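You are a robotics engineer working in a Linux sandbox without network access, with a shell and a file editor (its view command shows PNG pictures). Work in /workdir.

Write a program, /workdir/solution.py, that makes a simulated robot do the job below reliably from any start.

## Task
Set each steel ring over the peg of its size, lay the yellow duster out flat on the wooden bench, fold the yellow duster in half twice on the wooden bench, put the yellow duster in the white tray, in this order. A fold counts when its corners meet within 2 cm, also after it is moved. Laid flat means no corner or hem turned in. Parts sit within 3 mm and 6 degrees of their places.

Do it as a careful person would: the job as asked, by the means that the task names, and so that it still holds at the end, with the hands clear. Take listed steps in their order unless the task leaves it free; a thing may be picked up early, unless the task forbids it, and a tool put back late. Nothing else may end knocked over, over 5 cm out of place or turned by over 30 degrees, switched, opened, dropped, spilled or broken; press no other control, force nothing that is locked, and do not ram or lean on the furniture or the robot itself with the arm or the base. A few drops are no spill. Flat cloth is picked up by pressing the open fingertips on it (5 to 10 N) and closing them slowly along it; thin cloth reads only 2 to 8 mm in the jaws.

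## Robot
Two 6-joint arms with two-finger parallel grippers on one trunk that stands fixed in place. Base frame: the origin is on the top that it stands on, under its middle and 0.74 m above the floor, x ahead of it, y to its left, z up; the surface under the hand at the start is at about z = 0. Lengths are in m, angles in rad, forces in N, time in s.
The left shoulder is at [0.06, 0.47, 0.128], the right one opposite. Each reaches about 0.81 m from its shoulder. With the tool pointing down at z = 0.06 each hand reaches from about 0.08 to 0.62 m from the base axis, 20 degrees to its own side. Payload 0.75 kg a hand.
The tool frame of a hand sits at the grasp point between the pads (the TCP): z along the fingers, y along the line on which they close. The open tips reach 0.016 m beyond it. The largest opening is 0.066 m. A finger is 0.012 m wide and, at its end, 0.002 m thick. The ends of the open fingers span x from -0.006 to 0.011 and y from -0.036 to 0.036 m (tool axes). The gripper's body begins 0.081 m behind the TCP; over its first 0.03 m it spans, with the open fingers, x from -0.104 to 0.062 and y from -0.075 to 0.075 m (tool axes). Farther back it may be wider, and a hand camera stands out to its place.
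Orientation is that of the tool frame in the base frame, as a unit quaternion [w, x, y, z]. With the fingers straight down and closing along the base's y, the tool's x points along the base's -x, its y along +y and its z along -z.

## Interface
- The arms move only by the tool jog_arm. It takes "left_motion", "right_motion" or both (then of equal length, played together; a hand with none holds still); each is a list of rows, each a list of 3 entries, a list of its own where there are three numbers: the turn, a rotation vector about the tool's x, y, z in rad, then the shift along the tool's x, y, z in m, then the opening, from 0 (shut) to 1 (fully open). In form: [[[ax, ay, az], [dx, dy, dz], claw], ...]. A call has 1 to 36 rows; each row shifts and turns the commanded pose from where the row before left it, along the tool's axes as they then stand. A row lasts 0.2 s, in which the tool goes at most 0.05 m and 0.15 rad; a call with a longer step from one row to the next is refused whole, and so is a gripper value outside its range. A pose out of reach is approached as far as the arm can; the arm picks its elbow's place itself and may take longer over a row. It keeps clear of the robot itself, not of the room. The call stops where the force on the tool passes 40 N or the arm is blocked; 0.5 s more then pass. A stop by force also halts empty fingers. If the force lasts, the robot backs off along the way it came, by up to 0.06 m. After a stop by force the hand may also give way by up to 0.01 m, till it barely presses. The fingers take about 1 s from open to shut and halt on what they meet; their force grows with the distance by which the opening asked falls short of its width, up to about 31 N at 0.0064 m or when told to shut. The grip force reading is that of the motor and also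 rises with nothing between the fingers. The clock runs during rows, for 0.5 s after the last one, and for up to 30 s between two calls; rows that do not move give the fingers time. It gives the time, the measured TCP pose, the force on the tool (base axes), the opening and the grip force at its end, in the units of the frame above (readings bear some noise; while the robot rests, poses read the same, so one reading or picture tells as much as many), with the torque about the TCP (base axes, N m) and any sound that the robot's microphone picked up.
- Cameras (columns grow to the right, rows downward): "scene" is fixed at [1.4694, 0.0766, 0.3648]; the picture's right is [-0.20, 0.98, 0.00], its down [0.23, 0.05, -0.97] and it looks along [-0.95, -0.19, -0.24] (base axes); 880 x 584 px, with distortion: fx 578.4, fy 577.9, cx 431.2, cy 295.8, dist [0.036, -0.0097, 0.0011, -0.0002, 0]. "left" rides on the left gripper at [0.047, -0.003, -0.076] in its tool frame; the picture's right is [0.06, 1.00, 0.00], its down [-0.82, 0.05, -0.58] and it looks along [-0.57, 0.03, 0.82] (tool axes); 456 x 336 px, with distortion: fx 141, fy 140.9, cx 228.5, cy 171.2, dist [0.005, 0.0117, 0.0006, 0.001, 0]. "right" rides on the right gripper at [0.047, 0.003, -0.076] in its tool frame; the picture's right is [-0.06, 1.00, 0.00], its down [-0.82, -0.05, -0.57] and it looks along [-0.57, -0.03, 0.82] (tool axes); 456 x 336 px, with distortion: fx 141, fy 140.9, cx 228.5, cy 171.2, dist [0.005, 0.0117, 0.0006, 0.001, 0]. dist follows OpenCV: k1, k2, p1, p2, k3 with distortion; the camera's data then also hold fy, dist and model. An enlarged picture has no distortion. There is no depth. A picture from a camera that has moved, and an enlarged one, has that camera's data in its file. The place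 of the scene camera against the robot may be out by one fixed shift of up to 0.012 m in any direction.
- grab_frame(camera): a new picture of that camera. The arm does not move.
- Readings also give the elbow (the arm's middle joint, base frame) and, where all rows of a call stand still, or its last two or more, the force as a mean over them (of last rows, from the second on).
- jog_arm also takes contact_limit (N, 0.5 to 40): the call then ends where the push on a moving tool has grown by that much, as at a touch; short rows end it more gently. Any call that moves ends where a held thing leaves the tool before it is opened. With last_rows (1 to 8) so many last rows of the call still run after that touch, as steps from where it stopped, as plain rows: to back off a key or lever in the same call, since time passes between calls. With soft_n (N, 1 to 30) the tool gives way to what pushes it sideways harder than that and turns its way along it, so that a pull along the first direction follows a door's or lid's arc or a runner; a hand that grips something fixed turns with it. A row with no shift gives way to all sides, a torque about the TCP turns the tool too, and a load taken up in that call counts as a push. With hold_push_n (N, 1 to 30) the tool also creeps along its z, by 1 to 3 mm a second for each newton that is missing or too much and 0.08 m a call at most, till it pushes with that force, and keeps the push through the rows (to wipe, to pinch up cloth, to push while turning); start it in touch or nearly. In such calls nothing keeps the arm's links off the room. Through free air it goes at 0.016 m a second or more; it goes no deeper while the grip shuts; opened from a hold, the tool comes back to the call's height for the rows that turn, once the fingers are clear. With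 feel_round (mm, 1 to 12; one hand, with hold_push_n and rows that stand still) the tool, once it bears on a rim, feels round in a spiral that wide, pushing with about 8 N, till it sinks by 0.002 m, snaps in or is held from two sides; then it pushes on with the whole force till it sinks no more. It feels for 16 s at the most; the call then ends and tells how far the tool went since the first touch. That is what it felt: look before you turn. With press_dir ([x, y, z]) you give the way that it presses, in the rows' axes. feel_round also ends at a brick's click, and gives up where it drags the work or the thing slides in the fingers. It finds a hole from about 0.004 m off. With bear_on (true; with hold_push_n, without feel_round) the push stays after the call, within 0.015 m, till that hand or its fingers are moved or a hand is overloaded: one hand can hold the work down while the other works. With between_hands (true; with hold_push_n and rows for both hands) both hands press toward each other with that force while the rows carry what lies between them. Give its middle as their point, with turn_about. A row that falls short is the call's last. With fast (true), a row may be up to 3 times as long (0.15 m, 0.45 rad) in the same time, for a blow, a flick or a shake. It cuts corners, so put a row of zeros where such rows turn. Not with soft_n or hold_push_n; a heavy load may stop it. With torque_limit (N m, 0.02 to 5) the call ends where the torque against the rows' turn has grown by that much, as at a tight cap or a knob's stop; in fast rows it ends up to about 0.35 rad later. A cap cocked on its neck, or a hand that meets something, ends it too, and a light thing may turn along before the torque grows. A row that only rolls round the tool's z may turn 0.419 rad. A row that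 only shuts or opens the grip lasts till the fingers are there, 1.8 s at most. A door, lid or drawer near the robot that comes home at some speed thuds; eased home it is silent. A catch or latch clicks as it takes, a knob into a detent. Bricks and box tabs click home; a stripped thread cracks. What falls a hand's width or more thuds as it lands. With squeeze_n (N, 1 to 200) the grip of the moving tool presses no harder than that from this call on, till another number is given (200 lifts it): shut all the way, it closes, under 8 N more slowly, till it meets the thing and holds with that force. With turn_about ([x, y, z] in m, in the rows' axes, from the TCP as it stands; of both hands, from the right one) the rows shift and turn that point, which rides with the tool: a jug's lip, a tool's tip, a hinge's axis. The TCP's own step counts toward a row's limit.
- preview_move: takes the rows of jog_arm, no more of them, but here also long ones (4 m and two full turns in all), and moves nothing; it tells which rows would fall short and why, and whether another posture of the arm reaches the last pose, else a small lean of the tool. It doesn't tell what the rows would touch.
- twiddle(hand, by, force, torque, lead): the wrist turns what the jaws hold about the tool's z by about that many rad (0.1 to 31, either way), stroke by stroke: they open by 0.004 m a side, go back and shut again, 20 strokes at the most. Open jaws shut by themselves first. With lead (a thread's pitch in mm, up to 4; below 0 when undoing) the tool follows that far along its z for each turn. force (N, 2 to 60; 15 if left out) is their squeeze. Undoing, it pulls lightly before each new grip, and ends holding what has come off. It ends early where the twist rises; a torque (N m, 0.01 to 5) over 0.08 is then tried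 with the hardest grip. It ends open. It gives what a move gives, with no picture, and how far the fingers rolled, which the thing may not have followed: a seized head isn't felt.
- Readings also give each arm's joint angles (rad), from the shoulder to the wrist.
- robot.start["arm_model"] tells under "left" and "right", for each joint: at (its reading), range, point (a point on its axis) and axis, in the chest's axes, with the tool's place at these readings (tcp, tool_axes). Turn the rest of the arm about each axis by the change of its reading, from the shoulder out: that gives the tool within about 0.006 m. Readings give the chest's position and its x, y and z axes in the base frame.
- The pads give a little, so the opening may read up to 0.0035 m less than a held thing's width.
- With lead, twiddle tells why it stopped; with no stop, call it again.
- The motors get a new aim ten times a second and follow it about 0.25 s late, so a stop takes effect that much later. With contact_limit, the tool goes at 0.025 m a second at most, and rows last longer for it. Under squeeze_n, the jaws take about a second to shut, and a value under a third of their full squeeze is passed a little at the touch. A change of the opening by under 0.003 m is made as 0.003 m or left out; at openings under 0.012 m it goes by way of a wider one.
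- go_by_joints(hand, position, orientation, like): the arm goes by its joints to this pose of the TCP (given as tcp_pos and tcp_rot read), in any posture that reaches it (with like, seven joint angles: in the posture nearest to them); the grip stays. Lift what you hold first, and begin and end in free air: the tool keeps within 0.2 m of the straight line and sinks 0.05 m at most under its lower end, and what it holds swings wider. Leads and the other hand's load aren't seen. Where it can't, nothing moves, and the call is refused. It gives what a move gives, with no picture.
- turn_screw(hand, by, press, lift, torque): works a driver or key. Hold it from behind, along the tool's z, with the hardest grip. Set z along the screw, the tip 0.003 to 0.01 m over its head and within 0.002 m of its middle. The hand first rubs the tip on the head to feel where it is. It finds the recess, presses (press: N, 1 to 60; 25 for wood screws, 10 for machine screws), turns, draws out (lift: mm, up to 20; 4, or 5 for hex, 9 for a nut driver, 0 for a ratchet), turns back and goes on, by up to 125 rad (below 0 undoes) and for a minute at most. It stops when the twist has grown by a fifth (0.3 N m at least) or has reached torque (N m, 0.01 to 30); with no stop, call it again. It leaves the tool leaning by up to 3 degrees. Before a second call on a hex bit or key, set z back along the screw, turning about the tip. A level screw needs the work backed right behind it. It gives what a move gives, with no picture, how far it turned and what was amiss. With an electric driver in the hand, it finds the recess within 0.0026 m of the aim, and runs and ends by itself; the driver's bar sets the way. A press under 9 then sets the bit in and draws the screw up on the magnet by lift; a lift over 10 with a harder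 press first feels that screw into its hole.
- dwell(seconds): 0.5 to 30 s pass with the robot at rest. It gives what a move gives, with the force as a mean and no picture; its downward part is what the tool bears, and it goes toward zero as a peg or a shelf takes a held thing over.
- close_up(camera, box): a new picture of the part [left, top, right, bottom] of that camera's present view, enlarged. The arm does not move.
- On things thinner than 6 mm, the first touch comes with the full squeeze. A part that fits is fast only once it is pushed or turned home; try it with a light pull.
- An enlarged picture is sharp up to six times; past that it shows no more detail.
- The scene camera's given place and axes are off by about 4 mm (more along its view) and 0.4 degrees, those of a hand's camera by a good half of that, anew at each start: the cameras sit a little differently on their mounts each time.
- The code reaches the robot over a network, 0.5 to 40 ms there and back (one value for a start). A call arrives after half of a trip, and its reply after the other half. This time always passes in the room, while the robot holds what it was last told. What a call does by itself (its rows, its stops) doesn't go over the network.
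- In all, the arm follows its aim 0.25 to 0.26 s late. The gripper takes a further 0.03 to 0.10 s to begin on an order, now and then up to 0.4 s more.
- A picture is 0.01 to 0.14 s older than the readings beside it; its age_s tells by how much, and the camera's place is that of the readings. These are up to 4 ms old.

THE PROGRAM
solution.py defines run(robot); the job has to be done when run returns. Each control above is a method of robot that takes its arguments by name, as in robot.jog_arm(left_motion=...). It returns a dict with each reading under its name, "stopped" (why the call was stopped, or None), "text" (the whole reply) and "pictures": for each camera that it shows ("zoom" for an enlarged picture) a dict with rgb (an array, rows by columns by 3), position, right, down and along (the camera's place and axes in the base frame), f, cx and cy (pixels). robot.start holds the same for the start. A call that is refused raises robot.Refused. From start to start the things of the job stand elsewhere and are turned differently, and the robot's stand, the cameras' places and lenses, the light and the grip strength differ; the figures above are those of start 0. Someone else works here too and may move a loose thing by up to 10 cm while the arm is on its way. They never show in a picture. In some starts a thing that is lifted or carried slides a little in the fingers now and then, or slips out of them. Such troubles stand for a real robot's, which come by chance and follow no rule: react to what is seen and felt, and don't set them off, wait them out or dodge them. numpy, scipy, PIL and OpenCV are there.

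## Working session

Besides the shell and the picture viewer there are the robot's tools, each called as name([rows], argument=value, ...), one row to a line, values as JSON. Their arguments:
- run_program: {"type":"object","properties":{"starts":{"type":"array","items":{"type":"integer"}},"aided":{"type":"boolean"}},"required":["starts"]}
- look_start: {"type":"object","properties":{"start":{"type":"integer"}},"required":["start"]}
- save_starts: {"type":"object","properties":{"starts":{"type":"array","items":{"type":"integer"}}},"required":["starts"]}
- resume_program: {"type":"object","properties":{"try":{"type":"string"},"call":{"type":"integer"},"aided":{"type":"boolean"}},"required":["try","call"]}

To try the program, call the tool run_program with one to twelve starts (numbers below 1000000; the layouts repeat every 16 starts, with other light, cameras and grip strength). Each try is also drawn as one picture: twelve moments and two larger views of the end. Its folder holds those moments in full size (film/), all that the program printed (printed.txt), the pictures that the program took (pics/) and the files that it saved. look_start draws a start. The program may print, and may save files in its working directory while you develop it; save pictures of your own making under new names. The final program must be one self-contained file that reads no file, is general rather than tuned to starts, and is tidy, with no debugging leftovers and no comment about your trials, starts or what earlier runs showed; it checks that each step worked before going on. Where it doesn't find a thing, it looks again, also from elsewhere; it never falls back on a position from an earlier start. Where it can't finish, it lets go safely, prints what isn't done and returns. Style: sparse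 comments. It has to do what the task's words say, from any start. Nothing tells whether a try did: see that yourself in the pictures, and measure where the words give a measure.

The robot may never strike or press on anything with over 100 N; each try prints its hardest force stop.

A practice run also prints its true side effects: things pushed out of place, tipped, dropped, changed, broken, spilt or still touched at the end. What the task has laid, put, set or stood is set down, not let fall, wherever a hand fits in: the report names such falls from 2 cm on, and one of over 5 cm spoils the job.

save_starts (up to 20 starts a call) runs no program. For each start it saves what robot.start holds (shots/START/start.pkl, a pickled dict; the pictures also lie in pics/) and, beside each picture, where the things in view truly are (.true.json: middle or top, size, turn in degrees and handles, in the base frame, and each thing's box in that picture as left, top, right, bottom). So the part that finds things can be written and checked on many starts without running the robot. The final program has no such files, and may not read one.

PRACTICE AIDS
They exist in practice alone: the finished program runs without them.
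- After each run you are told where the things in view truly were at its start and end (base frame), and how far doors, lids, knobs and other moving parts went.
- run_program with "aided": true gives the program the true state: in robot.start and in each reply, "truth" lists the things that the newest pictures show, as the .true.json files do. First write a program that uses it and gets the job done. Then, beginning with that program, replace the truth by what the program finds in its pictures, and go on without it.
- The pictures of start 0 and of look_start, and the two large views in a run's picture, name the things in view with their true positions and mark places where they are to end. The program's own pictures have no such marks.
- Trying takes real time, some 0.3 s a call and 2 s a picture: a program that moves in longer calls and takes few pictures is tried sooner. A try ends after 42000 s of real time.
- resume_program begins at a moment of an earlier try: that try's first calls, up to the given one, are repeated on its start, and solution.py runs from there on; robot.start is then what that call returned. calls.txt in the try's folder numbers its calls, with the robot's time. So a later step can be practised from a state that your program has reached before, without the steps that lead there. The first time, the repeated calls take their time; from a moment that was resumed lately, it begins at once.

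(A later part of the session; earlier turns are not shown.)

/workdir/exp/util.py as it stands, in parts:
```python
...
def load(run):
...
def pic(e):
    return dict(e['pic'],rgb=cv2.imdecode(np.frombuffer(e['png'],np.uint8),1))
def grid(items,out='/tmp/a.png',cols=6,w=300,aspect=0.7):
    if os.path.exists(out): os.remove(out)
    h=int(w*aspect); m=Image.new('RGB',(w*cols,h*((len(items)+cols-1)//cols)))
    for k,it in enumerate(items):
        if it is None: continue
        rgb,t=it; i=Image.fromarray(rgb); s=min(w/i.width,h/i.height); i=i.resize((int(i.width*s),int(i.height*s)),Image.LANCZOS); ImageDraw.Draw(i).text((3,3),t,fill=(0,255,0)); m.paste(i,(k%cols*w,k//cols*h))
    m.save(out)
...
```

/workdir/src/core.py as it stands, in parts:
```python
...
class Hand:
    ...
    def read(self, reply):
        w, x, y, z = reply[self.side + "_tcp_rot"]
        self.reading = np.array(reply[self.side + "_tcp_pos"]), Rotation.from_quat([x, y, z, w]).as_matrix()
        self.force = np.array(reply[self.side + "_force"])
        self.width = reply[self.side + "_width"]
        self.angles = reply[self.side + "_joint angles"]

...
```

run_program(starts=[48,51,53,54,56,57,58,59,60,61,62,63], aided=true)

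```text
start 48: the program ran to its end; ended at 956 s after 762 calls; force stops 0; side effects: gauge duster is still touched; picture: runs/022_start48/film.png
truly, at the start (base frame, m): eight millimetre setting ring middle [0.262, -0.141, 0.007], turned -117.0 degrees; twelve millimetre setting ring middle [0.474, -0.058, 0.007], turned 151.0 degrees; sixteen millimetre setting ring middle [0.505, -0.175, 0.017], turned 74.0 degrees; twenty millimetre setting ring middle [0.585, 0.052, 0.007], turned -152.0 degrees; twenty-four millimetre setting ring middle [0.37, -0.119, 0.017], turned 113.0 degrees; thirty millimetre setting ring middle [0.652, -0.19, 0.017], turned 75.0 degrees; yellow duster middle [0.49, 0.115, 0.019], its own corners [[0.46, 0.045, 0.001], [0.412, 0.153, 0.001], [0.454, 0.189, 0.001], [0.581, 0.144, 0.001]], 23% lying open; wooden bench top [0.335, -0.05, 0.0], turned 90.0 degrees; white tray top [0.584, 0.359, 0.003], turned 91.0 degrees; red kit board middle [0.53, -0.22, 0.008], turned 90.0 degrees; ring stand middle [0.53, -0.3, 0.027], turned 90.0 degrees; plated test bolt middle [0.48, -0.115, -0.152], turned 90.0 degrees; plated test bolt middle [0.48, -0.05, -0.152], turned 90.0 degrees; plated test bolt middle [0.48, 0.015, -0.152], turned 90.0 degrees; duster tray middle [0.584, 0.359, 0.011], turned 91.0 degrees
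truly, at the end (base frame, m): eight millimetre setting ring middle [0.663, -0.3, 0.033], turned -163.0 degrees; twelve millimetre setting ring middle [0.622, -0.3, 0.033], turned 111.0 degrees; sixteen millimetre setting ring middle [0.577, -0.3, 0.033], turned 60.0 degrees; twenty millimetre setting ring middle [0.527, -0.3, 0.033], turned 133.0 degrees; twenty-four millimetre setting ring middle [0.472, -0.3, 0.033], turned 86.0 degrees; thirty millimetre setting ring middle [0.41, -0.299, 0.033], turned 76.0 degrees; yellow duster middle [0.523, 0.086, 0.256], its own corners [[0.556, 0.248, 0.298], [0.486, 0.145, 0.144], [0.498, -0.076, 0.294], [0.488, 0.001, 0.214]], 24% lying open; wooden bench top [0.335, -0.05, 0.0], turned 90.0 degrees; white tray top [0.584, 0.359, 0.003], turned 91.0 degrees; duster tray middle [0.584, 0.359, 0.011], turned 91.0 degrees; red kit board middle [0.53, -0.22, 0.008], turned 90.0 degrees; ring stand middle [0.529, -0.3, 0.027], turned 90.0 degrees

start 51: the program ran to its end; ended at 898 s after 699 calls; force stops 1, the hardest at 86 N; side effects: none; picture: runs/022_start51/film.png
truly, at the start (base frame, m): eight millimetre setting ring middle [0.412, -0.162, 0.017], turned -169.0 degrees; twelve millimetre setting ring middle [0.309, -0.157, 0.007], turned -54.0 degrees; sixteen millimetre setting ring middle [0.501, -0.196, 0.017], turned 138.0 degrees; twenty millimetre setting ring middle [0.386, -0.215, 0.017], turned 16.0 degrees; twenty-four millimetre setting ring middle [0.61, -0.133, 0.017], turned -127.0 degrees; thirty millimetre setting ring middle [0.486, -0.066, 0.007], turned -170.0 degrees; yellow duster middle [0.55, 0.092, 0.018], its own corners [[0.541, 0.021, 0.001], [0.464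, 0.101, 0.013], [0.48, 0.149, 0.008], [0.614, 0.119, 0.001]], 26% lying open; wooden bench top [0.335, -0.05, 0.0], turned 90.0 degrees; white tray top [0.603, 0.338, 0.003], turned 88.0 degrees; blue t-shirt middle [0.338, -0.522, 0.044], its own corners (two of the hem, then the upper outer ends) [[0.33, -0.428, 0.003], [0.356, -0.532, 0.002], [0.209, -0.441, 0.012], [0.397, -0.453, 0.001]], the middle of its top edge [0.306, -0.632, 0.005], 12% lying open; duster tray middle [0.603, 0.338, 0.011], turned 88.0 degrees; beige kit board middle [0.395, 0.17, -0.189], turned 90.0 degrees; ring stand middle [0.53, -0.3, 0.027], turned 90.0 degrees
truly, at the end (base frame, m): eight millimetre setting ring middle [0.663, -0.299, 0.033], turned -171.0 degrees; twelve millimetre setting ring middle [0.623, -0.3, 0.033], turned -76.0 degrees; sixteen millimetre setting ring middle [0.578, -0.3, 0.033], turned 162.0 degrees; twenty millimetre setting ring middle [0.527, -0.299, 0.033], turned -2.0 degrees; twenty-four millimetre setting ring middle [0.471, -0.3, 0.033], turned -134.0 degrees; thirty millimetre setting ring middle [0.411, -0.299, 0.033], turned 173.0 degrees; yellow duster middle [0.588, 0.337, 0.01], its own corners [[0.529, 0.41, 0.006], [0.533, 0.382, 0.006], [0.538, 0.396, 0.026], [0.53, 0.399, 0.013]], 27% lying open; wooden bench top [0.335, -0.05, 0.0], turned 90.0 degrees; white tray top [0.603, 0.338, 0.003], turned 88.0 degrees; duster tray middle [0.603, 0.338, 0.011], turned 88.0 degrees; blue t-shirt middle [0.338, -0.522, 0.044], its own corners (two of the hem, then the upper outer ends) [[0.33, -0.428, 0.003], [0.356, -0.532, 0.002], [0.209, -0.441, 0.012], [0.397, -0.453, 0.001]], the middle of its top edge [0.306, -0.632, 0.005], 12% lying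 open; ring stand middle [0.53, -0.299, 0.027], turned 90.0 degrees; red kit board middle [0.53, -0.22, 0.008], turned 90.0 degrees

start 53: the program ran to its end; ended at 1183 s after 987 calls; force stops 0; side effects: none; picture: runs/022_start53/film.png
truly, at the start (base frame, m): eight millimetre setting ring middle [0.354, -0.206, 0.012], turned -87.0 degrees; twelve millimetre setting ring middle [0.697, -0.095, 0.013], turned -168.0 degrees; sixteen millimetre setting ring middle [0.492, -0.226, 0.017], turned -1.0 degrees; twenty millimetre setting ring middle [0.432, -0.047, 0.007], turned 108.0 degrees; twenty-four millimetre setting ring middle [0.424, -0.149, 0.017], turned -120.0 degrees; thirty millimetre setting ring middle [0.626, -0.216, 0.017], turned -20.0 degrees; yellow duster middle [0.566, 0.126, 0.018], its own corners [[0.563, 0.046, 0.001], [0.479, 0.121, 0.001], [0.493, 0.181, 0.001], [0.649, 0.192, 0.001]], 28% lying open; wooden bench top [0.335, -0.05, 0.0], turned 90.0 degrees; white tray top [0.591, 0.347, 0.003], turned 87.0 degrees; blue t-shirt middle [0.338, -0.522, 0.044], its own corners (two of the hem, then the upper outer ends) [[0.33, -0.428, 0.003], [0.356, -0.532, 0.002], [0.209, -0.441, 0.012], [0.397, -0.453, 0.001]], the middle of its top edge [0.306, -0.632, 0.005], 12% lying open; duster tray middle [0.591, 0.347, 0.011], turned 87.0 degrees; ring stand middle [0.53, -0.3, 0.027], turned 90.0 degrees
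truly, at the end (base frame, m): eight millimetre setting ring middle [0.664, -0.299, 0.033], turned 151.0 degrees; twelve millimetre setting ring middle [0.698, -0.096, 0.013], turned -169.0 degrees; sixteen millimetre setting ring middle [0.578, -0.299, 0.033], turned -17.0 degrees; twenty millimetre setting ring middle [0.528, -0.299, 0.033], turned 73.0 degrees; twenty-four millimetre setting ring middle [0.473, -0.299, 0.033], turned -139.0 degrees; thirty millimetre setting ring middle [0.411, -0.3, 0.033], turned -19.0 degrees; yellow duster middle [0.227, 0.233, 0.014], its own corners [[0.302, 0.305, 0.001], [0.294, 0.285, 0.002], [0.264, 0.108, 0.023], [0.203, 0.167, 0.002]], 24% lying open; wooden bench top [0.335, -0.05, 0.0], turned 90.0 degrees; white tray top [0.591, 0.347, 0.003], turned 87.0 degrees; blue t-shirt middle [0.338, -0.522, 0.044], its own corners (two of the hem, then the upper outer ends) [[0.33, -0.428, 0.003], [0.356, -0.532, 0.002], [0.209, -0.441, 0.012], [0.397, -0.453, 0.001]], the middle of its top edge [0.306, -0.632, 0.005], 12% lying open; ring stand middle [0.53, -0.299, 0.027], turned 90.0 degrees; red kit board middle [0.531, -0.22, 0.008], turned 90.0 degrees; duster tray middle [0.591, 0.347, 0.011], turned 87.0 degrees

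start 54: the program ran to its end; ended at 1160 s after 1015 calls; force stops 0; side effects: gauge duster is still touched; picture: runs/022_start54/film.png
truly, at the start (base frame, m): eight millimetre setting ring middle [0.467, -0.078, 0.007], turned -161.0 degrees; twelve millimetre setting ring middle [0.404, -0.193, 0.017], turned 119.0 degrees; sixteen millimetre setting ring middle [0.515, -0.215, 0.017], turned -84.0 degrees; twenty millimetre setting ring middle [0.323, -0.266, 0.007], turned -115.0 degrees; twenty-four millimetre setting ring middle [0.355, -0.115, 0.014], turned -1.0 degrees; thirty millimetre setting ring middle [0.676, -0.068, 0.007], turned 132.0 degrees; yellow duster middle [0.585, 0.099, 0.018], its own corners [[0.582, 0.039, 0.001], [0.505, 0.114, 0.023], [0.518, 0.163, 0.001], [0.648, 0.106, 0.003]], 23% lying open; wooden bench top [0.335, -0.05, 0.0], turned 90.0 degrees; white tray top [0.593, 0.353, 0.003], turned 89.0 degrees; duster tray middle [0.593, 0.353, 0.011], turned 89.0 degrees; red kit board middle [0.53, -0.22, 0.008], turned 90.0 degrees; ring stand middle [0.53, -0.3, 0.027], turned 90.0 degrees
truly, at the end (base frame, m): eight millimetre setting ring middle [0.664, -0.299, 0.033], turned 151.0 degrees; twelve millimetre setting ring middle [0.624, -0.299, 0.033], turned 104.0 degrees; sixteen millimetre setting ring middle [0.579, -0.299, 0.033], turned -100.0 degrees; twenty millimetre setting ring middle [0.528, -0.299, 0.033], turned -129.0 degrees; twenty-four millimetre setting ring middle [0.473, -0.299, 0.033], turned 22.0 degrees; thirty millimetre setting ring middle [0.676, -0.068, 0.007], turned 132.0 degrees; yellow duster middle [0.578, 0.356, 0.013], its own corners [[0.526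, 0.432, 0.013], [0.517, 0.407, 0.013], [0.519, 0.422, 0.005], [0.511, 0.421, 0.011]], 23% lying open; wooden bench top [0.335, -0.05, 0.0], turned 90.0 degrees; white tray top [0.593, 0.353, 0.003], turned 89.0 degrees; duster tray middle [0.593, 0.353, 0.011], turned 89.0 degrees; blue t-shirt middle [0.338, -0.522, 0.044], its own corners (two of the hem, then the upper outer ends) [[0.33, -0.428, 0.003], [0.356, -0.532, 0.002], [0.209, -0.441, 0.012], [0.397, -0.453, 0.001]], the middle of its top edge [0.306, -0.632, 0.005], 12% lying open; ring stand middle [0.531, -0.299, 0.027], turned 90.0 degrees; red kit board middle [0.53, -0.22, 0.008], turned 90.0 degrees; square column middle [0.495, 0.327, -0.31], turned 90.0 degrees; square column middle [0.425, 0.327, -0.31], turned 90.0 degrees; thumb nut middle [0.495, 0.46, -0.357], turned 90.0 degrees

start 56: the program ran to its end; ended at 1024 s after 831 calls; force stops 1, the hardest at 40 N; side effects: none; picture: runs/022_start56/film.png
truly, at the start (base frame, m): eight millimetre setting ring middle [0.689, -0.174, 0.017], turned 74.0 degrees; twelve millimetre setting ring middle [0.619, -0.003, 0.007], turned -25.0 degrees; sixteen millimetre setting ring middle [0.577, -0.184, 0.017], turned 68.0 degrees; twenty millimetre setting ring middle [0.438, -0.135, 0.017], turned -77.0 degrees; twenty-four millimetre setting ring middle [0.337, -0.156, 0.007], turned 20.0 degrees; thirty millimetre setting ring middle [0.396, -0.036, 0.007], turned -158.0 degrees; yellow duster middle [0.453, 0.097, 0.018], its own corners [[0.439, 0.032, 0.001], [0.391, 0.107, 0.001], [0.389, 0.165, 0.001], [0.525, 0.106, 0.001]], 24% lying open; wooden bench top [0.335, -0.05, 0.0], turned 90.0 degrees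; white tray top [0.601, 0.358, 0.003], turned 94.0 degrees; blue t-shirt middle [0.338, -0.522, 0.044], its own corners (two of the hem, then the upper outer ends) [[0.33, -0.428, 0.003], [0.356, -0.532, 0.002], [0.209, -0.441, 0.012], [0.397, -0.453, 0.001]], the middle of its top edge [0.306, -0.632, 0.005], 12% lying open; duster tray middle [0.601, 0.358, 0.011], turned 94.0 degrees; ring stand middle [0.53, -0.3, 0.027], turned 90.0 degrees
truly, at the end (base frame, m): eight millimetre setting ring middle [0.664, -0.3, 0.033], turned 62.0 degrees; twelve millimetre setting ring middle [0.619, -0.003, 0.007], turned -25.0 degrees; sixteen millimetre setting ring middle [0.578, -0.299, 0.033], turned 60.0 degrees; twenty millimetre setting ring middle [0.528, -0.299, 0.033], turned -104.0 degrees; twenty-four millimetre setting ring middle [0.473, -0.299, 0.033], turned 14.0 degrees; thirty millimetre setting ring middle [0.411, -0.299, 0.033], turned 176.0 degrees; yellow duster middle [0.582, 0.355, 0.009], its own corners [[0.503, 0.421, 0.013], [0.518, 0.413, 0.006], [0.543, 0.423, 0.013], [0.501, 0.385, 0.016]], 28% lying open; wooden bench top [0.335, -0.05, 0.0], turned 90.0 degrees; white tray top [0.601, 0.358, 0.003], turned 94.0 degrees; duster tray middle [0.601, 0.358, 0.011], turned 94.0 degrees; blue t-shirt middle [0.338, -0.522, 0.044], its own corners (two of the hem, then the upper outer ends) [[0.33, -0.428, 0.003], [0.356, -0.532, 0.002], [0.209, -0.441, 0.012], [0.397, -0.453, 0.001]], the middle of its top edge [0.306, -0.632, 0.005], 12% lying open; ring stand middle [0.53, -0.3, 0.027], turned 90.0 degrees; red kit board middle [0.53, -0.22, 0.008], turned 90.0 degrees

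start 57: the program ran to its end; ended at 877 s after 753 calls; force stops 3, the hardest at 51 N; side effects: none; picture: runs/022_start57/film.png
truly, at the start (base frame, m): eight millimetre setting ring middle [0.493, 0.039, 0.007], turned -57.0 degrees; twelve millimetre setting ring middle [0.39, 0.089, 0.007], turned -12.0 degrees; sixteen millimetre setting ring middle [0.496, -0.118, 0.017], turned 165.0 degrees; twenty millimetre setting ring middle [0.261, -0.034, 0.007], turned 90.0 degrees; twenty-four millimetre setting ring middle [0.346, -0.029, 0.013], turned -42.0 degrees; thirty millimetre setting ring middle [0.648, 0.038, 0.007], turned 31.0 degrees; yellow duster middle [0.5, 0.184, 0.018], its own corners [[0.486, 0.109, 0.001], [0.41, 0.197, 0.001], [0.433, 0.237, 0.003], [0.566, 0.216, 0.003]], 27% lying open; wooden bench top [0.335, 0.05, 0.0], turned 90.0 degrees; white tray top [0.597, 0.468, 0.003], turned 91.0 degrees; blue t-shirt middle [0.338, -0.422, 0.044], its own corners (two of the hem, then the upper outer ends) [[0.33, -0.328, 0.003], [0.356, -0.432, 0.002], [0.209, -0.341, 0.012], [0.397, -0.353, 0.001]], the middle of its top edge [0.306, -0.532, 0.005], 12% lying open; duster tray middle [0.597, 0.468, 0.011], turned 91.0 degrees; ring stand middle [0.53, -0.2, 0.027], turned 90.0 degrees
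truly, at the end (base frame, m): eight millimetre setting ring middle [0.663, -0.203, 0.033], turned -79.0 degrees; twelve millimetre setting ring middle [0.623, -0.202, 0.033], turned -66.0 degrees; sixteen millimetre setting ring middle [0.578, -0.201, 0.033], turned 161.0 degrees; twenty millimetre setting ring middle [0.527, -0.201, 0.033], turned 55.0 degrees; twenty-four millimetre setting ring middle [0.471, -0.201, 0.033], turned -16.0 degrees; thirty millimetre setting ring middle [0.648, 0.038, 0.007], turned 31.0 degrees; yellow duster middle [0.578, 0.473, 0.01], its own corners [[0.507, 0.531, 0.022], [0.505, 0.54, 0.019], [0.551, 0.547, 0.008], [0.523, 0.468, 0.017]], 27% lying open; wooden bench top [0.335, 0.05, 0.0], turned 90.0 degrees; white tray top [0.597, 0.468, 0.003], turned 91.0 degrees; blue t-shirt middle [0.338, -0.422, 0.044], its own corners (two of the hem, then the upper outer ends) [[0.33, -0.328, 0.003], [0.356, -0.432, 0.002], [0.209, -0.341, 0.012], [0.397, -0.353, 0.001]], the middle of its top edge [0.306, -0.532, 0.005], 12% lying open; ring stand middle [0.529, -0.201, 0.027], turned 89.0 degrees; red kit board middle [0.53, -0.12, 0.008], turned 90.0 degrees; duster tray middle [0.597, 0.468, 0.011], turned 91.0 degrees

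start 58: the program ran to its end; ended at 2167 s after 2290 calls; force stops 0; side effects: none; picture: runs/022_start58/film.png
truly, at the start (base frame, m): eight millimetre setting ring middle [0.617, -0.219, 0.017], turned 170.0 degrees; twelve millimetre setting ring middle [0.701, -0.162, 0.015], turned -145.0 degrees; sixteen millimetre setting ring middle [0.492, -0.186, 0.017], turned 7.0 degrees; twenty millimetre setting ring middle [0.33, -0.255, 0.007], turned -155.0 degrees; twenty-four millimetre setting ring middle [0.42, -0.088, 0.013], turned -69.0 degrees; thirty millimetre setting ring middle [0.563, -0.113, 0.017], turned 1.0 degrees; yellow duster middle [0.546, 0.135, 0.018], its own corners [[0.55, 0.054, 0.001], [0.462, 0.134, 0.005], [0.462, 0.184, 0.001], [0.656, 0.185, 0.001]], 28% lying open; wooden bench top [0.335, -0.05, 0.0], turned 90.0 degrees; white tray top [0.594, 0.389, 0.003], turned 91.0 degrees; blue t-shirt middle [0.338, -0.522, 0.044], its own corners (two of the hem, then the upper outer ends) [[0.33, -0.428, 0.003], [0.356, -0.532, 0.002], [0.209, -0.441, 0.012], [0.397, -0.453, 0.001]], the middle of its top edge [0.306, -0.632, 0.005], 12% lying open; ring stand middle [0.53, -0.3, 0.027], turned 90.0 degrees
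truly, at the end (base frame, m): eight millimetre setting ring middle [0.617, -0.219, 0.017], turned 170.0 degrees; twelve millimetre setting ring middle [0.701, -0.162, 0.015], turned -145.0 degrees; sixteen millimetre setting ring middle [0.492, -0.186, 0.017], turned 7.0 degrees; twenty millimetre setting ring middle [0.33, -0.255, 0.007], turned -155.0 degrees; twenty-four millimetre setting ring middle [0.42, -0.088, 0.013], turned -69.0 degrees; thirty millimetre setting ring middle [0.563, -0.113, 0.017], turned 1.0 degrees; yellow duster middle [0.546, 0.135, 0.018], its own corners [[0.55, 0.054, 0.001], [0.462, 0.134, 0.005], [0.462, 0.184, 0.001], [0.656, 0.185, 0.001]], 28% lying open; wooden bench top [0.335, -0.05, 0.0], turned 90.0 degrees; white tray top [0.594, 0.389, 0.003], turned 91.0 degrees; red kit board middle [0.53, -0.22, 0.008], turned 90.0 degrees; ring stand middle [0.53, -0.3, 0.027], turned 90.0 degrees; blue t-shirt middle [0.338, -0.522, 0.044], its own corners (two of the hem, then the upper outer ends) [[0.33, -0.428, 0.003], [0.356, -0.532, 0.002], [0.209, -0.441, 0.012], [0.397, -0.453, 0.001]], the middle of its top edge [0.306, -0.632, 0.005], 12% lying open

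start 59: the program ran to its end; ended at 1021 s after 833 calls; force stops 0; side effects: none; picture: runs/022_start59/film.png
truly, at the start (base frame, m): eight millimetre setting ring middle [0.322, -0.122, 0.007], turned -8.0 degrees; twelve millimetre setting ring middle [0.732, -0.223, 0.007], turned -33.0 degrees; sixteen millimetre setting ring middle [0.519, -0.2, 0.017], turned 149.0 degrees; twenty millimetre setting ring middle [0.425, -0.09, 0.013], turned 9.0 degrees; twenty-four millimetre setting ring middle [0.335, -0.227, 0.007], turned 82.0 degrees; thirty millimetre setting ring middle [0.565, -0.123, 0.017], turned -40.0 degrees; yellow duster middle [0.577, 0.086, 0.02], its own corners [[0.571, 0.008, 0.001], [0.49, 0.098, 0.001], [0.506, 0.135, 0.002], [0.693, 0.12, 0.001]], 26% lying open; wooden bench top [0.335, -0.05, 0.0], turned 90.0 degrees; white tray top [0.585, 0.354, 0.003], turned 93.0 degrees; blue t-shirt middle [0.338, -0.522, 0.044], its own corners (two of the hem, then the upper outer ends) [[0.33, -0.428, 0.003], [0.356, -0.532, 0.002], [0.209, -0.441, 0.012], [0.397, -0.453, 0.001]], the middle of its top edge [0.306, -0.632, 0.005], 12% lying open; duster tray middle [0.585, 0.354, 0.011], turned 93.0 degrees; beige kit board middle [0.395, 0.17, -0.189], turned 90.0 degrees; ring stand middle [0.53, -0.3, 0.027], turned 90.0 degrees; plated test nut middle [0.41, 0.395, -0.183], turned 90.0 degrees; plated test nut middle [0.34, 0.405, -0.183], turned 90.0 degrees
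truly, at the end (base frame, m): eight millimetre setting ring middle [0.663, -0.3, 0.033], turned -39.0 degrees; twelve millimetre setting ring middle [0.732, -0.223, 0.007], turned -33.0 degrees; sixteen millimetre setting ring middle [0.578, -0.3, 0.033], turned 147.0 degrees; twenty millimetre setting ring middle [0.527, -0.3, 0.033], turned -67.0 degrees; twenty-four millimetre setting ring middle [0.335, -0.227, 0.007], turned 82.0 degrees; thirty millimetre setting ring middle [0.411, -0.299, 0.033], turned -44.0 degrees; yellow duster middle [0.56, 0.357, 0.008], its own corners [[0.476, 0.411, 0.011], [0.491, 0.417, 0.016], [0.55, 0.459, 0.015], [0.479, 0.41, 0.005]], 30% lying open; wooden bench top [0.335, -0.05, 0.0], turned 90.0 degrees; white tray top [0.585, 0.354, 0.003], turned 93.0 degrees; blue t-shirt middle [0.338, -0.522, 0.044], its own corners (two of the hem, then the upper outer ends) [[0.33, -0.428, 0.003], [0.356, -0.532, 0.002], [0.209, -0.441, 0.012], [0.397, -0.453, 0.001]], the middle of its top edge [0.306, -0.632, 0.005], 12% lying open; ring stand middle [0.53, -0.3, 0.027], turned 90.0 degrees; red kit board middle [0.53, -0.22, 0.008], turned 90.0 degrees; duster tray middle [0.585, 0.354, 0.011], turned 93.0 degrees

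start 60: the program ran to its end; ended at 974 s after 717 calls; force stops 0; side effects: gauge duster is still touched; picture: runs/022_start60/film.png
truly, at the start (base frame, m): eight millimetre setting ring middle [0.429, -0.027, 0.007], turned -119.0 degrees; twelve millimetre setting ring middle [0.63, 0.045, 0.007], turned 92.0 degrees; sixteen millimetre setting ring middle [0.521, -0.179, 0.017], turned 82.0 degrees; twenty millimetre setting ring middle [0.585, -0.12, 0.017], turned -15.0 degrees; twenty-four millimetre setting ring middle [0.344, -0.142, 0.012], turned -121.0 degrees; thirty millimetre setting ring middle [0.672, -0.122, 0.017], turned 50.0 degrees; yellow duster middle [0.523, 0.072, 0.019], its own corners [[0.488, -0.007, 0.001], [0.443, 0.093, 0.001], [0.465, 0.134, 0.001], [0.634, 0.114, 0.001]], 26% lying open; wooden bench top [0.335, -0.05, 0.0], turned 90.0 degrees; white tray top [0.599, 0.339, 0.003], turned 82.0 degrees; blue t-shirt middle [0.338, -0.522, 0.044], its own corners (two of the hem, then the upper outer ends) [[0.33, -0.428, 0.003], [0.356, -0.532, 0.002], [0.209, -0.441, 0.012], [0.397, -0.453, 0.001]], the middle of its top edge [0.306, -0.632, 0.005], 12% lying open; duster tray middle [0.599, 0.339, 0.011], turned 82.0 degrees; ring stand middle [0.53, -0.3, 0.027], turned 90.0 degrees
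truly, at the end (base frame, m): eight millimetre setting ring middle [0.665, -0.299, 0.033], turned -163.0 degrees; twelve millimetre setting ring middle [0.624, -0.299, 0.033], turned 32.0 degrees; sixteen millimetre setting ring middle [0.578, -0.299, 0.033], turned 17.0 degrees; twenty millimetre setting ring middle [0.527, -0.299, 0.033], turned -28.0 degrees; twenty-four millimetre setting ring middle [0.472, -0.299, 0.033], turned -108.0 degrees; thirty millimetre setting ring middle [0.411, -0.299, 0.033], turned 47.0 degrees; yellow duster middle [0.2, 0.088, 0.014], its own corners [[0.241, 0.013, 0.003], [0.156, 0.223, 0.035], [0.326, 0.131, 0.004], [0.177, -0.071, 0.018]], 42% lying open; wooden bench top [0.335, -0.05, 0.0], turned 90.0 degrees; white tray top [0.599, 0.339, 0.003], turned 82.0 degrees; red kit board middle [0.53, -0.22, 0.008], turned 90.0 degrees; ring stand middle [0.53, -0.299, 0.027], turned 90.0 degrees; duster tray middle [0.599, 0.339, 0.011], turned 82.0 degrees

start 61: the program ran to its end; ended at 1055 s after 885 calls; force stops 0; side effects: gauge duster is still touched; picture: runs/022_start61/film.png
truly, at the start (base frame, m): eight millimetre setting ring middle [0.417, 0.012, 0.007], turned 128.0 degrees; twelve millimetre setting ring middle [0.721, -0.246, 0.007], turned -90.0 degrees; sixteen millimetre setting ring middle [0.533, -0.176, 0.017], turned 77.0 degrees; twenty millimetre setting ring middle [0.494, -0.094, 0.014], turned -52.0 degrees; twenty-four millimetre setting ring middle [0.385, -0.172, 0.017], turned -85.0 degrees; thirty millimetre setting ring middle [0.698, -0.084, 0.012], turned 14.0 degrees; yellow duster middle [0.528, 0.116, 0.02], its own corners [[0.525, 0.03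, 0.001], [0.444, 0.125, 0.007], [0.457, 0.183, 0.001], [0.647, 0.145, 0.001]], 28% lying open; wooden bench top [0.335, -0.05, 0.0], turned 90.0 degrees; white tray top [0.608, 0.392, 0.003], turned 93.0 degrees; blue t-shirt middle [0.338, -0.522, 0.044], its own corners (two of the hem, then the upper outer ends) [[0.33, -0.428, 0.003], [0.356, -0.532, 0.002], [0.209, -0.441, 0.012], [0.397, -0.453, 0.001]], the middle of its top edge [0.306, -0.632, 0.005], 12% lying open; duster tray middle [0.608, 0.392, 0.011], turned 93.0 degrees; ring stand middle [0.53, -0.3, 0.027], turned 90.0 degrees
truly, at the end (base frame, m): eight millimetre setting ring middle [0.417, 0.012, 0.007], turned 129.0 degrees; twelve millimetre setting ring middle [0.721, -0.246, 0.007], turned -90.0 degrees; sixteen millimetre setting ring middle [0.533, -0.176, 0.017], turned 77.0 degrees; twenty millimetre setting ring middle [0.494, -0.094, 0.014], turned -51.0 degrees; twenty-four millimetre setting ring middle [0.385, -0.172, 0.017], turned -85.0 degrees; thirty millimetre setting ring middle [0.699, -0.084, 0.013], turned 14.0 degrees; yellow duster middle [0.225, 0.234, 0.014], its own corners [[0.234, 0.419, 0.016], [0.272, 0.141, 0.007], [0.284, 0.138, 0.003], [0.247, 0.203, 0.017]], 28% lying open; wooden bench top [0.335, -0.05, 0.0], turned 90.0 degrees; white tray top [0.608, 0.392, 0.003], turned 93.0 degrees; duster tray middle [0.608, 0.392, 0.011], turned 93.0 degrees; square column middle [0.425, 0.327, -0.31], turned 90.0 degrees

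start 62: the program ran to its end; ended at 934 s after 758 calls; force stops 1, the hardest at 40 N; side effects: gauge duster is still touched; picture: runs/022_start62/film.png
truly, at the start (base frame, m): eight millimetre setting ring middle [0.54, -0.145, 0.017], turned -155.0 degrees; twelve millimetre setting ring middle [0.642, -0.208, 0.017], turned -24.0 degrees; sixteen millimetre setting ring middle [0.498, -0.23, 0.017], turned 156.0 degrees; twenty millimetre setting ring middle [0.367, 0.023, 0.007], turned -55.0 degrees; twenty-four millimetre setting ring middle [0.35, -0.134, 0.013], turned 123.0 degrees; thirty millimetre setting ring middle [0.471, -0.135, 0.017], turned -32.0 degrees; yellow duster middle [0.528, 0.117, 0.017], its own corners [[0.508, 0.049, 0.002], [0.455, 0.151, 0.001], [0.464, 0.201, 0.001], [0.628, 0.136, 0.001]], 26% lying open; wooden bench top [0.335, -0.05, 0.0], turned 90.0 degrees; white tray top [0.59, 0.344, 0.003], turned 86.0 degrees; blue t-shirt middle [0.338, -0.522, 0.044], its own corners (two of the hem, then the upper outer ends) [[0.33, -0.428, 0.003], [0.356, -0.532, 0.002], [0.209, -0.441, 0.012], [0.397, -0.453, 0.001]], the middle of its top edge [0.306, -0.632, 0.005], 12% lying open; duster tray middle [0.59, 0.344, 0.011], turned 86.0 degrees
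truly, at the end (base frame, m): eight millimetre setting ring middle [0.663, -0.299, 0.033], turned -168.0 degrees; twelve millimetre setting ring middle [0.623, -0.299, 0.033], turned -30.0 degrees; sixteen millimetre setting ring middle [0.577, -0.299, 0.033], turned 152.0 degrees; twenty millimetre setting ring middle [0.526, -0.299, 0.033], turned -82.0 degrees; twenty-four millimetre setting ring middle [0.471, -0.3, 0.033], turned 141.0 degrees; thirty millimetre setting ring middle [0.41, -0.299, 0.033], turned -35.0 degrees; yellow duster middle [0.234, 0.272, 0.014], its own corners [[0.332, 0.322, 0.006], [0.288, 0.318, 0.007], [0.31, 0.164, 0.01], [0.153, 0.133, 0.009]], 37% lying open; wooden bench top [0.335, -0.05, 0.0], turned 90.0 degrees; white tray top [0.59, 0.344, 0.003], turned 86.0 degrees; duster tray middle [0.59, 0.344, 0.011], turned 86.0 degrees; red kit board middle [0.53, -0.22, 0.008], turned 90.0 degrees; square column middle [0.425, 0.327, -0.31], turned 90.0 degrees

start 63: the program ran to its end; ended at 1912 s after 2023 calls; force stops 0; side effects: none; picture: runs/022_start63/film.png
truly, at the start (base frame, m): eight millimetre setting ring middle [0.391, 0.006, 0.007], turned 153.0 degrees; twelve millimetre setting ring middle [0.468, -0.186, 0.017], turned 3.0 degrees; sixteen millimetre setting ring middle [0.551, -0.22, 0.017], turned 150.0 degrees; twenty millimetre setting ring middle [0.669, 0.032, 0.007], turned 9.0 degrees; twenty-four millimetre setting ring middle [0.332, -0.129, 0.007], turned -159.0 degrees; thirty millimetre setting ring middle [0.677, -0.144, 0.017], turned 74.0 degrees; yellow duster middle [0.527, 0.135, 0.019], its own corners [[0.506, 0.065, 0.001], [0.448, 0.158, 0.001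], [0.458, 0.19, 0.003], [0.602, 0.149, 0.001]], 25% lying open; wooden bench top [0.335, -0.05, 0.0], turned 90.0 degrees; white tray top [0.6, 0.351, 0.003], turned 85.0 degrees; blue t-shirt middle [0.338, -0.522, 0.044], its own corners (two of the hem, then the upper outer ends) [[0.33, -0.428, 0.003], [0.356, -0.532, 0.002], [0.209, -0.441, 0.012], [0.397, -0.453, 0.001]], the middle of its top edge [0.306, -0.632, 0.005], 12% lying open; duster tray middle [0.6, 0.351, 0.011], turned 85.0 degrees; ring stand middle [0.53, -0.3, 0.027], turned 90.0 degrees
truly, at the end (base frame, m): eight millimetre setting ring middle [0.663, -0.3, 0.033], turned 107.0 degrees; twelve millimetre setting ring middle [0.623, -0.3, 0.033], turned -24.0 degrees; sixteen millimetre setting ring middle [0.577, -0.3, 0.033], turned 152.0 degrees; twenty millimetre setting ring middle [0.669, 0.032, 0.007], turned 9.0 degrees; twenty-four millimetre setting ring middle [0.471, -0.299, 0.033], turned -179.0 degrees; thirty millimetre setting ring middle [0.41, -0.299, 0.033], turned 72.0 degrees; yellow duster middle [0.527, 0.135, 0.019], its own corners [[0.506, 0.065, 0.001], [0.448, 0.158, 0.001], [0.458, 0.19, 0.003], [0.602, 0.149, 0.001]], 25% lying open; wooden bench top [0.335, -0.05, 0.0], turned 90.0 degrees; white tray top [0.6, 0.351, 0.003], turned 85.0 degrees; ring stand middle [0.529, -0.3, 0.027], turned 90.0 degrees; red kit board middle [0.53, -0.22, 0.008], turned 90.0 degrees; blue t-shirt middle [0.338, -0.522, 0.044], its own corners (two of the hem, then the upper outer ends) [[0.33, -0.428, 0.003], [0.356, -0.532, 0.002], [0.209, -0.441, 0.012], [0.397, -0.453, 0.001]], the middle of its top edge [0.306, -0.632, 0.005], 12% lying open
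```

```bash
cd /workdir; for s in 48 51 53 54 56 57 58 59 60 61 62 63; do echo "== $s $(grep -h SEATED runs/022_start$s/log.txt | cut -c1-110)"; sed '/^SEATED/q' runs/022_start$s/log.txt | grep -E "^(TROUBLE|Traceback|[A-Za-z]*Error)" | cut -c1-100 | sort | uniq -c | sort -rn | head -3; done
```

```text
== 48 SEATED {8, 12, 16, 20, 24, 30} 193.4 OFF [ 0.0015 -0.0002 -0.    ]
== 51 SEATED {8, 12, 16, 20, 24, 30} 158.5 OFF [ 0.0023  0.0016 -0.0001]
      1 TROUBLE the 16 mm ring was not gripped well
== 53 SEATED {8, 16, 20, 24, 30} 400.7 OFF [0.0037 0.0038 0.    ]
     18 TROUBLE the 12 mm ring was not gripped well
== 54 SEATED {8, 12, 16, 20, 24} 398.8 OFF [ 0.0005 -0.0005 -0.0001]
     19 TROUBLE the 30 mm ring was not gripped well
== 56 SEATED {8, 16, 20, 24, 30} 224.6 OFF [ 0.0028  0.0064 -0.    ]
     18 TROUBLE an arm is held up
      1 TROUBLE the 12 mm ring was not gripped well
== 57 SEATED {8, 12, 16, 20, 24} 295.3 OFF [0.002  0.0022 0.    ]
     15 TROUBLE an arm is held up
      3 TROUBLE the 30 mm ring was not gripped well
== 58 SEATED set() 125.6 OFF [-0.0017  0.0023 -0.0001]
     23 TROUBLE an arm is held up
      1 TROUBLE the 12 mm ring was not gripped well
== 59 SEATED {8, 16, 20, 30} 257.3 OFF [ 0.0021  0.0025 -0.    ]
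     19 TROUBLE an arm is held up
      1 TROUBLE the 24 mm ring is not where it was
== 60 SEATED {8, 12, 16, 20, 24, 30} 265.2 OFF [ 0.0047  0.0014 -0.0001]
      1 TROUBLE the 16 mm ring was not gripped well
      1 TROUBLE the 12 mm ring was not gripped well
== 61 SEATED set() 288.8 OFF [-0.0018 -0.0021 -0.    ]
     19 TROUBLE the 30 mm ring was not gripped well
      5 TROUBLE an arm is held up
== 62 SEATED {8, 12, 16, 20, 24, 30} 149.2 OFF [ 0.0046  0.0006 -0.0001]
== 63 SEATED {8, 12, 16, 24, 30} 236.0 OFF [-0.0028 -0.0029 -0.    ]
     18 TROUBLE an arm is held up
      1 TROUBLE the 20 mm ring is not where it was
```

```bash
cd /workdir && echo 63; grep -n -m1 -B14 -A8 "held up" runs/022_start63/log.txt | cut -c1-260; echo 54; grep -n -m1 -B17 "not gripped" runs/022_start54/log.txt | cut -c1-240; python3 - <<'E'
import pickle,numpy as np
st=pickle.load(open('/workdir/shots/39/start.pkl','rb')); print(np.round(st['arm_model']['right']['range'],2).tolist())
E
```

```text
63
307-  [685s t=176.4 #160] L [0.647, 0.01, 0.132, 2.079, -0.904, -0.427] e [-4.4, -2.4, -32.6][26, 47, 35] F [-5.0, 3.8, -2.6] w 66.0
308-  [688s t=177.7 #161] L [0.647, 0.01, 0.132, 2.079, -0.904, -0.427] e [1.7, 1.5, -3.1][-4, 1, -2] F [8.0, -7.9, -1.9] w 66.0
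309-  [690s t=178.5 #162] L [0.647, 0.01, 0.132, 2.079, -0.904, -0.427] e [-0.1, 3.6, -17.0][17, 31, 19] F [-10.7, 8.8, -0.4] w 66.0 R [0.399, -0.307, 0.119, 0.449, 0.2, 0.0] e [-2.2, -3.3, -1.9][4, -6, -15] F [-2.7, -1.3, 0.2] w 65.5
310-  pic 45 left ring20
311-  pic 46 left ring20
312-  [696s t=180.1 #165] L [0.644, 0.01, 0.132, 2.076, -0.904, -0.427] e [-0.1, 4.1, -36.8][27, 53, 29] F [15.0, -12.5, -1.5] w 66.0
313-  [700s t=181.4 #166] L [0.644, 0.01, 0.132, 2.076, -0.904, -0.427] e [-0.5, 1.3, 1.2][2, -2, 3] F [11.6, -9.2, -0.9] w 66.0
314-  [702s t=182.2 #167] L [0.644, 0.01, 0.132, 2.076, -0.904, -0.427] e [-0.8, 1.9, -12.9][14, 20, 16] F [-4.0, 3.8, 1.4] w 66.0 R [0.399, -0.307, 0.119, 0.449, 0.2, 0.0] e [-1.9, -3.3, -1.8][4, -6, -15] F [-2.6, -0.3, -0.7] w 65.5
315-  pic 47 left ring20
316-  pic 48 left ring20
317-TROUBLE the 20 mm ring is not where it was
318-  [708s t=183.9 #170] L [0.3, 0.33, 0.23, -0.528, -0.0, -0.0] e [331.4, -314.9, -42.7][2583, -822, -391] F [10.8, -10.9, 0.7] w 66.0 R [0.52, -0.296, 0.268, 1.3, 0.12, 0.0] e [-120.0, -12.6, -40.3][-815, 63, -21] F [-5.5, -2.8, -4.2] w 65.5 left hand out o
319-  [711s t=184.8 #171] L [0.3, 0.33, 0.23, -0.528, -0.0, -0.0] e [316.1, -301.8, 14.3][2566, -848, -409] F [12.5, -11.0, 4.3] w 66.0 R [0.52, -0.296, 0.268, 1.3, 0.12, 0.0] e [-114.5, -9.6, -36.0][-774, 65, -17] F [-5.8, -2.6, -3.3] w 65.5 left hand out of 
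320-  [713s t=185.9 #172] L [0.3, 0.33, 0.23, -0.528, -0.0, -0.0] e [313.8, -300.9, 8.1][2554, -833, -410] F [14.2, -13.0, 2.9] w 66.0 R [0.52, -0.296, 0.268, 1.3, 0.12, 0.0] e [-108.8, -8.7, -32.6][-736, 56, -17] F [-4.2, -1.5, -2.8] w 65.5 left hand out of r
321:TROUBLE an arm is held up
322-  [716s t=186.8 #173] L [0.3, 0.33, 0.23, -0.528, -0.0, -0.0] e [311.3, -299.6, 8.4][2541, -824, -414] F [8.8, -6.9, 1.3] w 66.0 R [0.52, -0.296, 0.268, 1.3, 0.12, 0.0] e [-104.5, -7.8, -31.6][-703, 56, -15] F [-6.7, -1.3, -4.4] w 65.5 left hand out of rea
323-  [718s t=187.8 #174] L [0.3, 0.33, 0.23, -0.528, -0.0, -0.0] e [309.7, -297.6, 8.3][2525, -815, -428] F [14.8, -12.4, 4.4] w 66.0 R [0.52, -0.296, 0.268, 1.3, 0.12, 0.0] e [-98.6, -7.8, -30.9][-676, 55, -16] F [-6.5, -1.6, -4.1] w 65.5 left hand out of re
324-  [720s t=188.7 #175] L [0.3, 0.33, 0.23, -0.528, -0.0, -0.0] e [306.8, -296.2, 9.0][2513, -813, -436] F [14.5, -12.7, 3.8] w 66.0 R [0.52, -0.296, 0.268, 1.3, 0.12, 0.0] e [-94.0, -7.6, -29.2][-640, 54, -16] F [-5.8, -1.6, -3.2] w 65.5 left hand out of re
325-TROUBLE an arm is held up
326-  [723s t=189.7 #176] L [0.3, 0.33, 0.23, -0.528, -0.0, -0.0] e [305.5, -294.8, 8.9][2504, -806, -441] F [12.3, -11.7, 3.2] w 66.0 R [0.52, -0.296, 0.268, 1.3, 0.12, 0.0] e [-90.4, -7.3, -28.6][-609, 51, -17] F [-6.1, -2.2, -2.6] w 65.5 left hand out of re
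327-  [726s t=190.8 #177] L [0.3, 0.33, 0.23, -0.528, -0.0, -0.0] e [301.7, -293.1, 8.8][2486, -799, -448] F [14.4, -11.2, 3.9] w 66.0 R [0.52, -0.296, 0.268, 1.3, 0.12, 0.0] e [-86.5, -8.3, -26.7][-581, 45, -10] F [-6.7, -2.9, -3.0] w 65.5 left hand out of re
328-  [729s t=191.7 #178] L [0.3, 0.33, 0.23, -0.528, -0.0, -0.0] e [300.3, -291.6, 7.9][2479, -795, -456] F [13.5, -12.2, 4.0] w 66.0 R [0.52, -0.296, 0.268, 1.3, 0.12, 0.0] e [-81.8, -7.0, -25.4][-561, 45, -14] F [-6.9, -1.6, -3.4] w 65.5 left hand out of re
329-TROUBLE an arm is held up
54
309-  pic 46 right ring30
310-   ring 30 [ 0.6823 -0.0652  0.0173] 2 0.9
311-   survey misses [0.4957 1.4663] 44
312-   survey misses [0.5211 1.4726] 44
313-GRASP right 30 [ 0.682  -0.0648  0.0071] tilt 0 swing 10 tool 46 err [6.  3.2 0.1] 0
314-  [648s t=171.6 #161] R [0.676, -0.067, 0.039, 0.757, 0.813, -0.0] e [24.2, -23.0, 70.4][2429, -1678, -424] F [-13.4, -9.1, -0.5] w 66.0 right hand out of reach, approached as far as the arm can: row 2 (row 2: joint 4 at its end (1 is a
315-  [650s t=172.3 #162] R [0.677, -0.07, 0.032, 0.752, 0.8, -0.0] e [23.0, -19.0, 77.2][2428, -1653, -432] F [-15.5, -8.0, -0.8] w 66.0 right hand out of reach, approached as far as the arm can: row 1 (row 1: joint 4 at its end (1 is at t
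316-   ease [   23.0478   -19.0145    77.1858  2427.8485 -1653.4735  -432.3379]
317-  [652s t=173.1 #163] R [0.681, -0.072, 0.048, 0.756, 0.817, -0.015] e [18.0, -16.9, 60.1][2408, -1658, -427] F [-14.9, -8.5, -1.0] w 66.0 right hand out of reach, approached as far as the arm can: row 1 (row 1: joint 4 at its end (1 is
318-  [655s t=173.8 #164] R [0.677, -0.07, 0.032, 0.752, 0.8, -0.0] e [23.0, -20.3, 76.8][2402, -1633, -444] F [-14.8, -8.9, -1.3] w 66.0 right hand out of reach, approached as far as the arm can: row 1 (row 1: joint 4 at its end (1 is at t
319-   ease [   22.9595   -20.2926    76.759   2402.2736 -1632.7149  -443.7202]
320-  [657s t=174.6 #165] R [0.681, -0.072, 0.048, 0.756, 0.817, -0.015] e [17.6, -17.8, 59.3][2393, -1638, -432] F [-12.9, -8.6, -1.0] w 66.0 right hand out of reach, approached as far as the arm can: row 1 (row 1: joint 4 at its end (1 is
321-  [659s t=175.3 #166] R [0.677, -0.07, 0.032, 0.752, 0.8, -0.0] e [20.8, -20.0, 74.5][2390, -1609, -453] F [-9.4, -4.4, -0.4] w 66.0 right hand out of reach, approached as far as the arm can: row 1 (row 1: joint 4 at its end (1 is at th
322-   ease [   20.7983   -19.9982    74.52    2390.1096 -1608.709   -452.9484]
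323-  [666s t=177.4 #167] R [0.698, -0.09, 0.016, 3.142, -0.809, -0.453] e [3.6, -0.0, 15.6][-24, -10, -21] F [-3.1, -1.5, 10.4] w 66.0
324-  [671s t=178.4 #168] R [0.698, -0.09, 0.05, 3.142, -0.809, -0.453] e [-0.1, -2.7, -21.3][7, 22, 17] F [1.4, 0.9, -3.9] w 65.9
325-  [674s t=179.3 #169] R [0.698, -0.09, 0.087, 3.142, -0.809, -0.453] e [-0.6, -2.9, -23.5][10, 26, 21] F [0.8, 0.1, -5.1] w 66.0
326:TROUBLE the 30 mm ring was not gripped well
[[-3.05, 3.05], [-1.82, 1.22], [0.0, 0.0], [0.03, 3.11], [-3.05, 3.05], [-1.83, 2.2], [-3.05, 3.05]]
```

```bash
cd /workdir && for s in 53 58 61; do echo == $s; grep -E "^(GRASP|MARKS|   ring (12|30))" runs/022_start$s/log.txt | awk -v s=$s '(s==53 && /GRASP right 12|ring 12/) || s!=53' | head -12 | cut -c1-200 | tail -7; done; python3 - <<'E'
exec(open('/workdir/exp/off.py').read())
items=[]
for s in (53,58,61,59,63):
    L=load(f'022_start{s}'); k=0
    for e in L:
        if e['cam']!='scene' and e['read'] and abs(e['read'][e['cam']+'_joint angles'][6])>2 and e['tag'][:4] in('ring','surv','spot') and k<4:
            items.append((pic(e)['rgb'],f"{s}:{e['n']} {e['tag']}")); k+=1; 
            if k==1: print(s,e['read'][e['cam']+'_joint angles'])
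grid(items,cols=5,w=330)
E
```

```text
== 53
   ring 12 [ 0.7003 -0.0856  0.0177] 25 0.84
GRASP right 12 [ 0.6989 -0.0881  0.0114] tilt 25 swing -10 tool 45 err [ 0.9  7.9 -1.6] 27
   ring 12 [ 0.7008 -0.0857  0.0179] 25 0.84
GRASP right 12 [ 0.6993 -0.0882  0.0115] tilt 25 swing 20 tool 49 err [ 1.3  7.8 -1.5] 27
   ring 12 [ 0.7009 -0.0855  0.0179] 25 0.84
GRASP right 12 [ 0.6995 -0.088   0.0115] tilt 25 swing -10 tool 45 err [ 1.5  8.  -1.5] 27
   ring 12 [ 0.7008 -0.0854  0.0183] 25 0.83
== 58
MARKS stand [ 0.4138 -0.3077  0.043  -0.031 ] {20: [4.0, -6.0, 1.0], 16: [6.0, -11.0, -0.0], 30: [8.0, -13.0, 0.0], 8: [4.0, -14.0, 1.0], 24: [9.0, -8.0, 2.0]}
   ring 30 [ 0.57   -0.1246  0.0241] 1 0.93
MARKS stand [ 0.4111 -0.3096  0.043  -0.029 ] {20: [2.0, -8.0, 2.0], 16: [3.0, -12.0, -0.0], 30: [5.0, -14.0, -0.0], 8: [2.0, -15.0, -0.0], 24: [6.0, -10.0, 1.0]}
   ring 30 [ 0.5535 -0.1191  0.0405] 5 0.91
MARKS stand [ 0.4087 -0.3043  0.043  -0.019 ] {20: [-1.0, -4.0, 3.0], 16: [-0.0, -6.0, 0.0], 30: [1.0, -7.0, -0.0], 8: [-2.0, -8.0, -0.0], 24: [1.0, -4.0, 3.0]}
   ring 30 [ 0.5501 -0.1295  0.0062] 3 0.9
MARKS stand [ 0.4077 -0.2982  0.043  -0.0075] {20: [-3.0, 2.0, 2.0], 16: [-2.0, 1.0, 0.0], 30: [-2.0, 1.0, -1.0], 8: [-3.0, 1.0, -0.0], 24: [-2.0, 3.0, 1.0]}
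== 61
MARKS stand [ 0.4103 -0.303   0.043  -0.0115] {16: [0.0, -4.0, -1.0], 30: [2.0, -4.0, -1.0], 24: [0.0, -3.0, -1.0], 20: [1.0, -1.0, -2.0], 8: [2.0, -4.0, 2.0]}
   ring 30 [ 0.6979 -0.0837  0.0181] 12 0.87
MARKS stand [ 0.4103 -0.3019  0.043  -0.0109] {16: [0.0, -3.0, -1.0], 30: [1.0, -3.0, -1.0], 24: [0.0, -2.0, -1.0], 20: [1.0, -0.0, -1.0], 8: [2.0, -3.0, 1.0]}
MARKS stand [ 0.4095 -0.3014  0.043  -0.0092] {16: [-1.0, -2.0, -1.0], 30: [0.0, -2.0, -1.0], 24: [-1.0, -1.0, -1.0], 20: [-0.0, 0.0, -1.0], 8: [1.0, -2.0, 1.0]}
MARKS stand [ 0.4095 -0.3014  0.043  -0.0092] {16: [-1.0, -2.0, -1.0], 30: [0.0, -2.0, -1.0], 24: [-1.0, -1.0, -1.0], 20: [-0.0, 0.0, -1.0], 8: [1.0, -2.0, 1.0]}
   ring 30 [ 0.6937 -0.0862  0.0153] 13 0.91
GRASP right 30 [ 0.6953 -0.088   0.0117] tilt 13 swing 0 tool 43 err [-2.7 -4.  -0.3] 12
58 [0.361, 1.21, 0.0, 0.023, 0.257, 1.007, -3.051]
63 [0.4, 0.969, 0.0, 0.618, 0.187, 0.7, -2.965]
```

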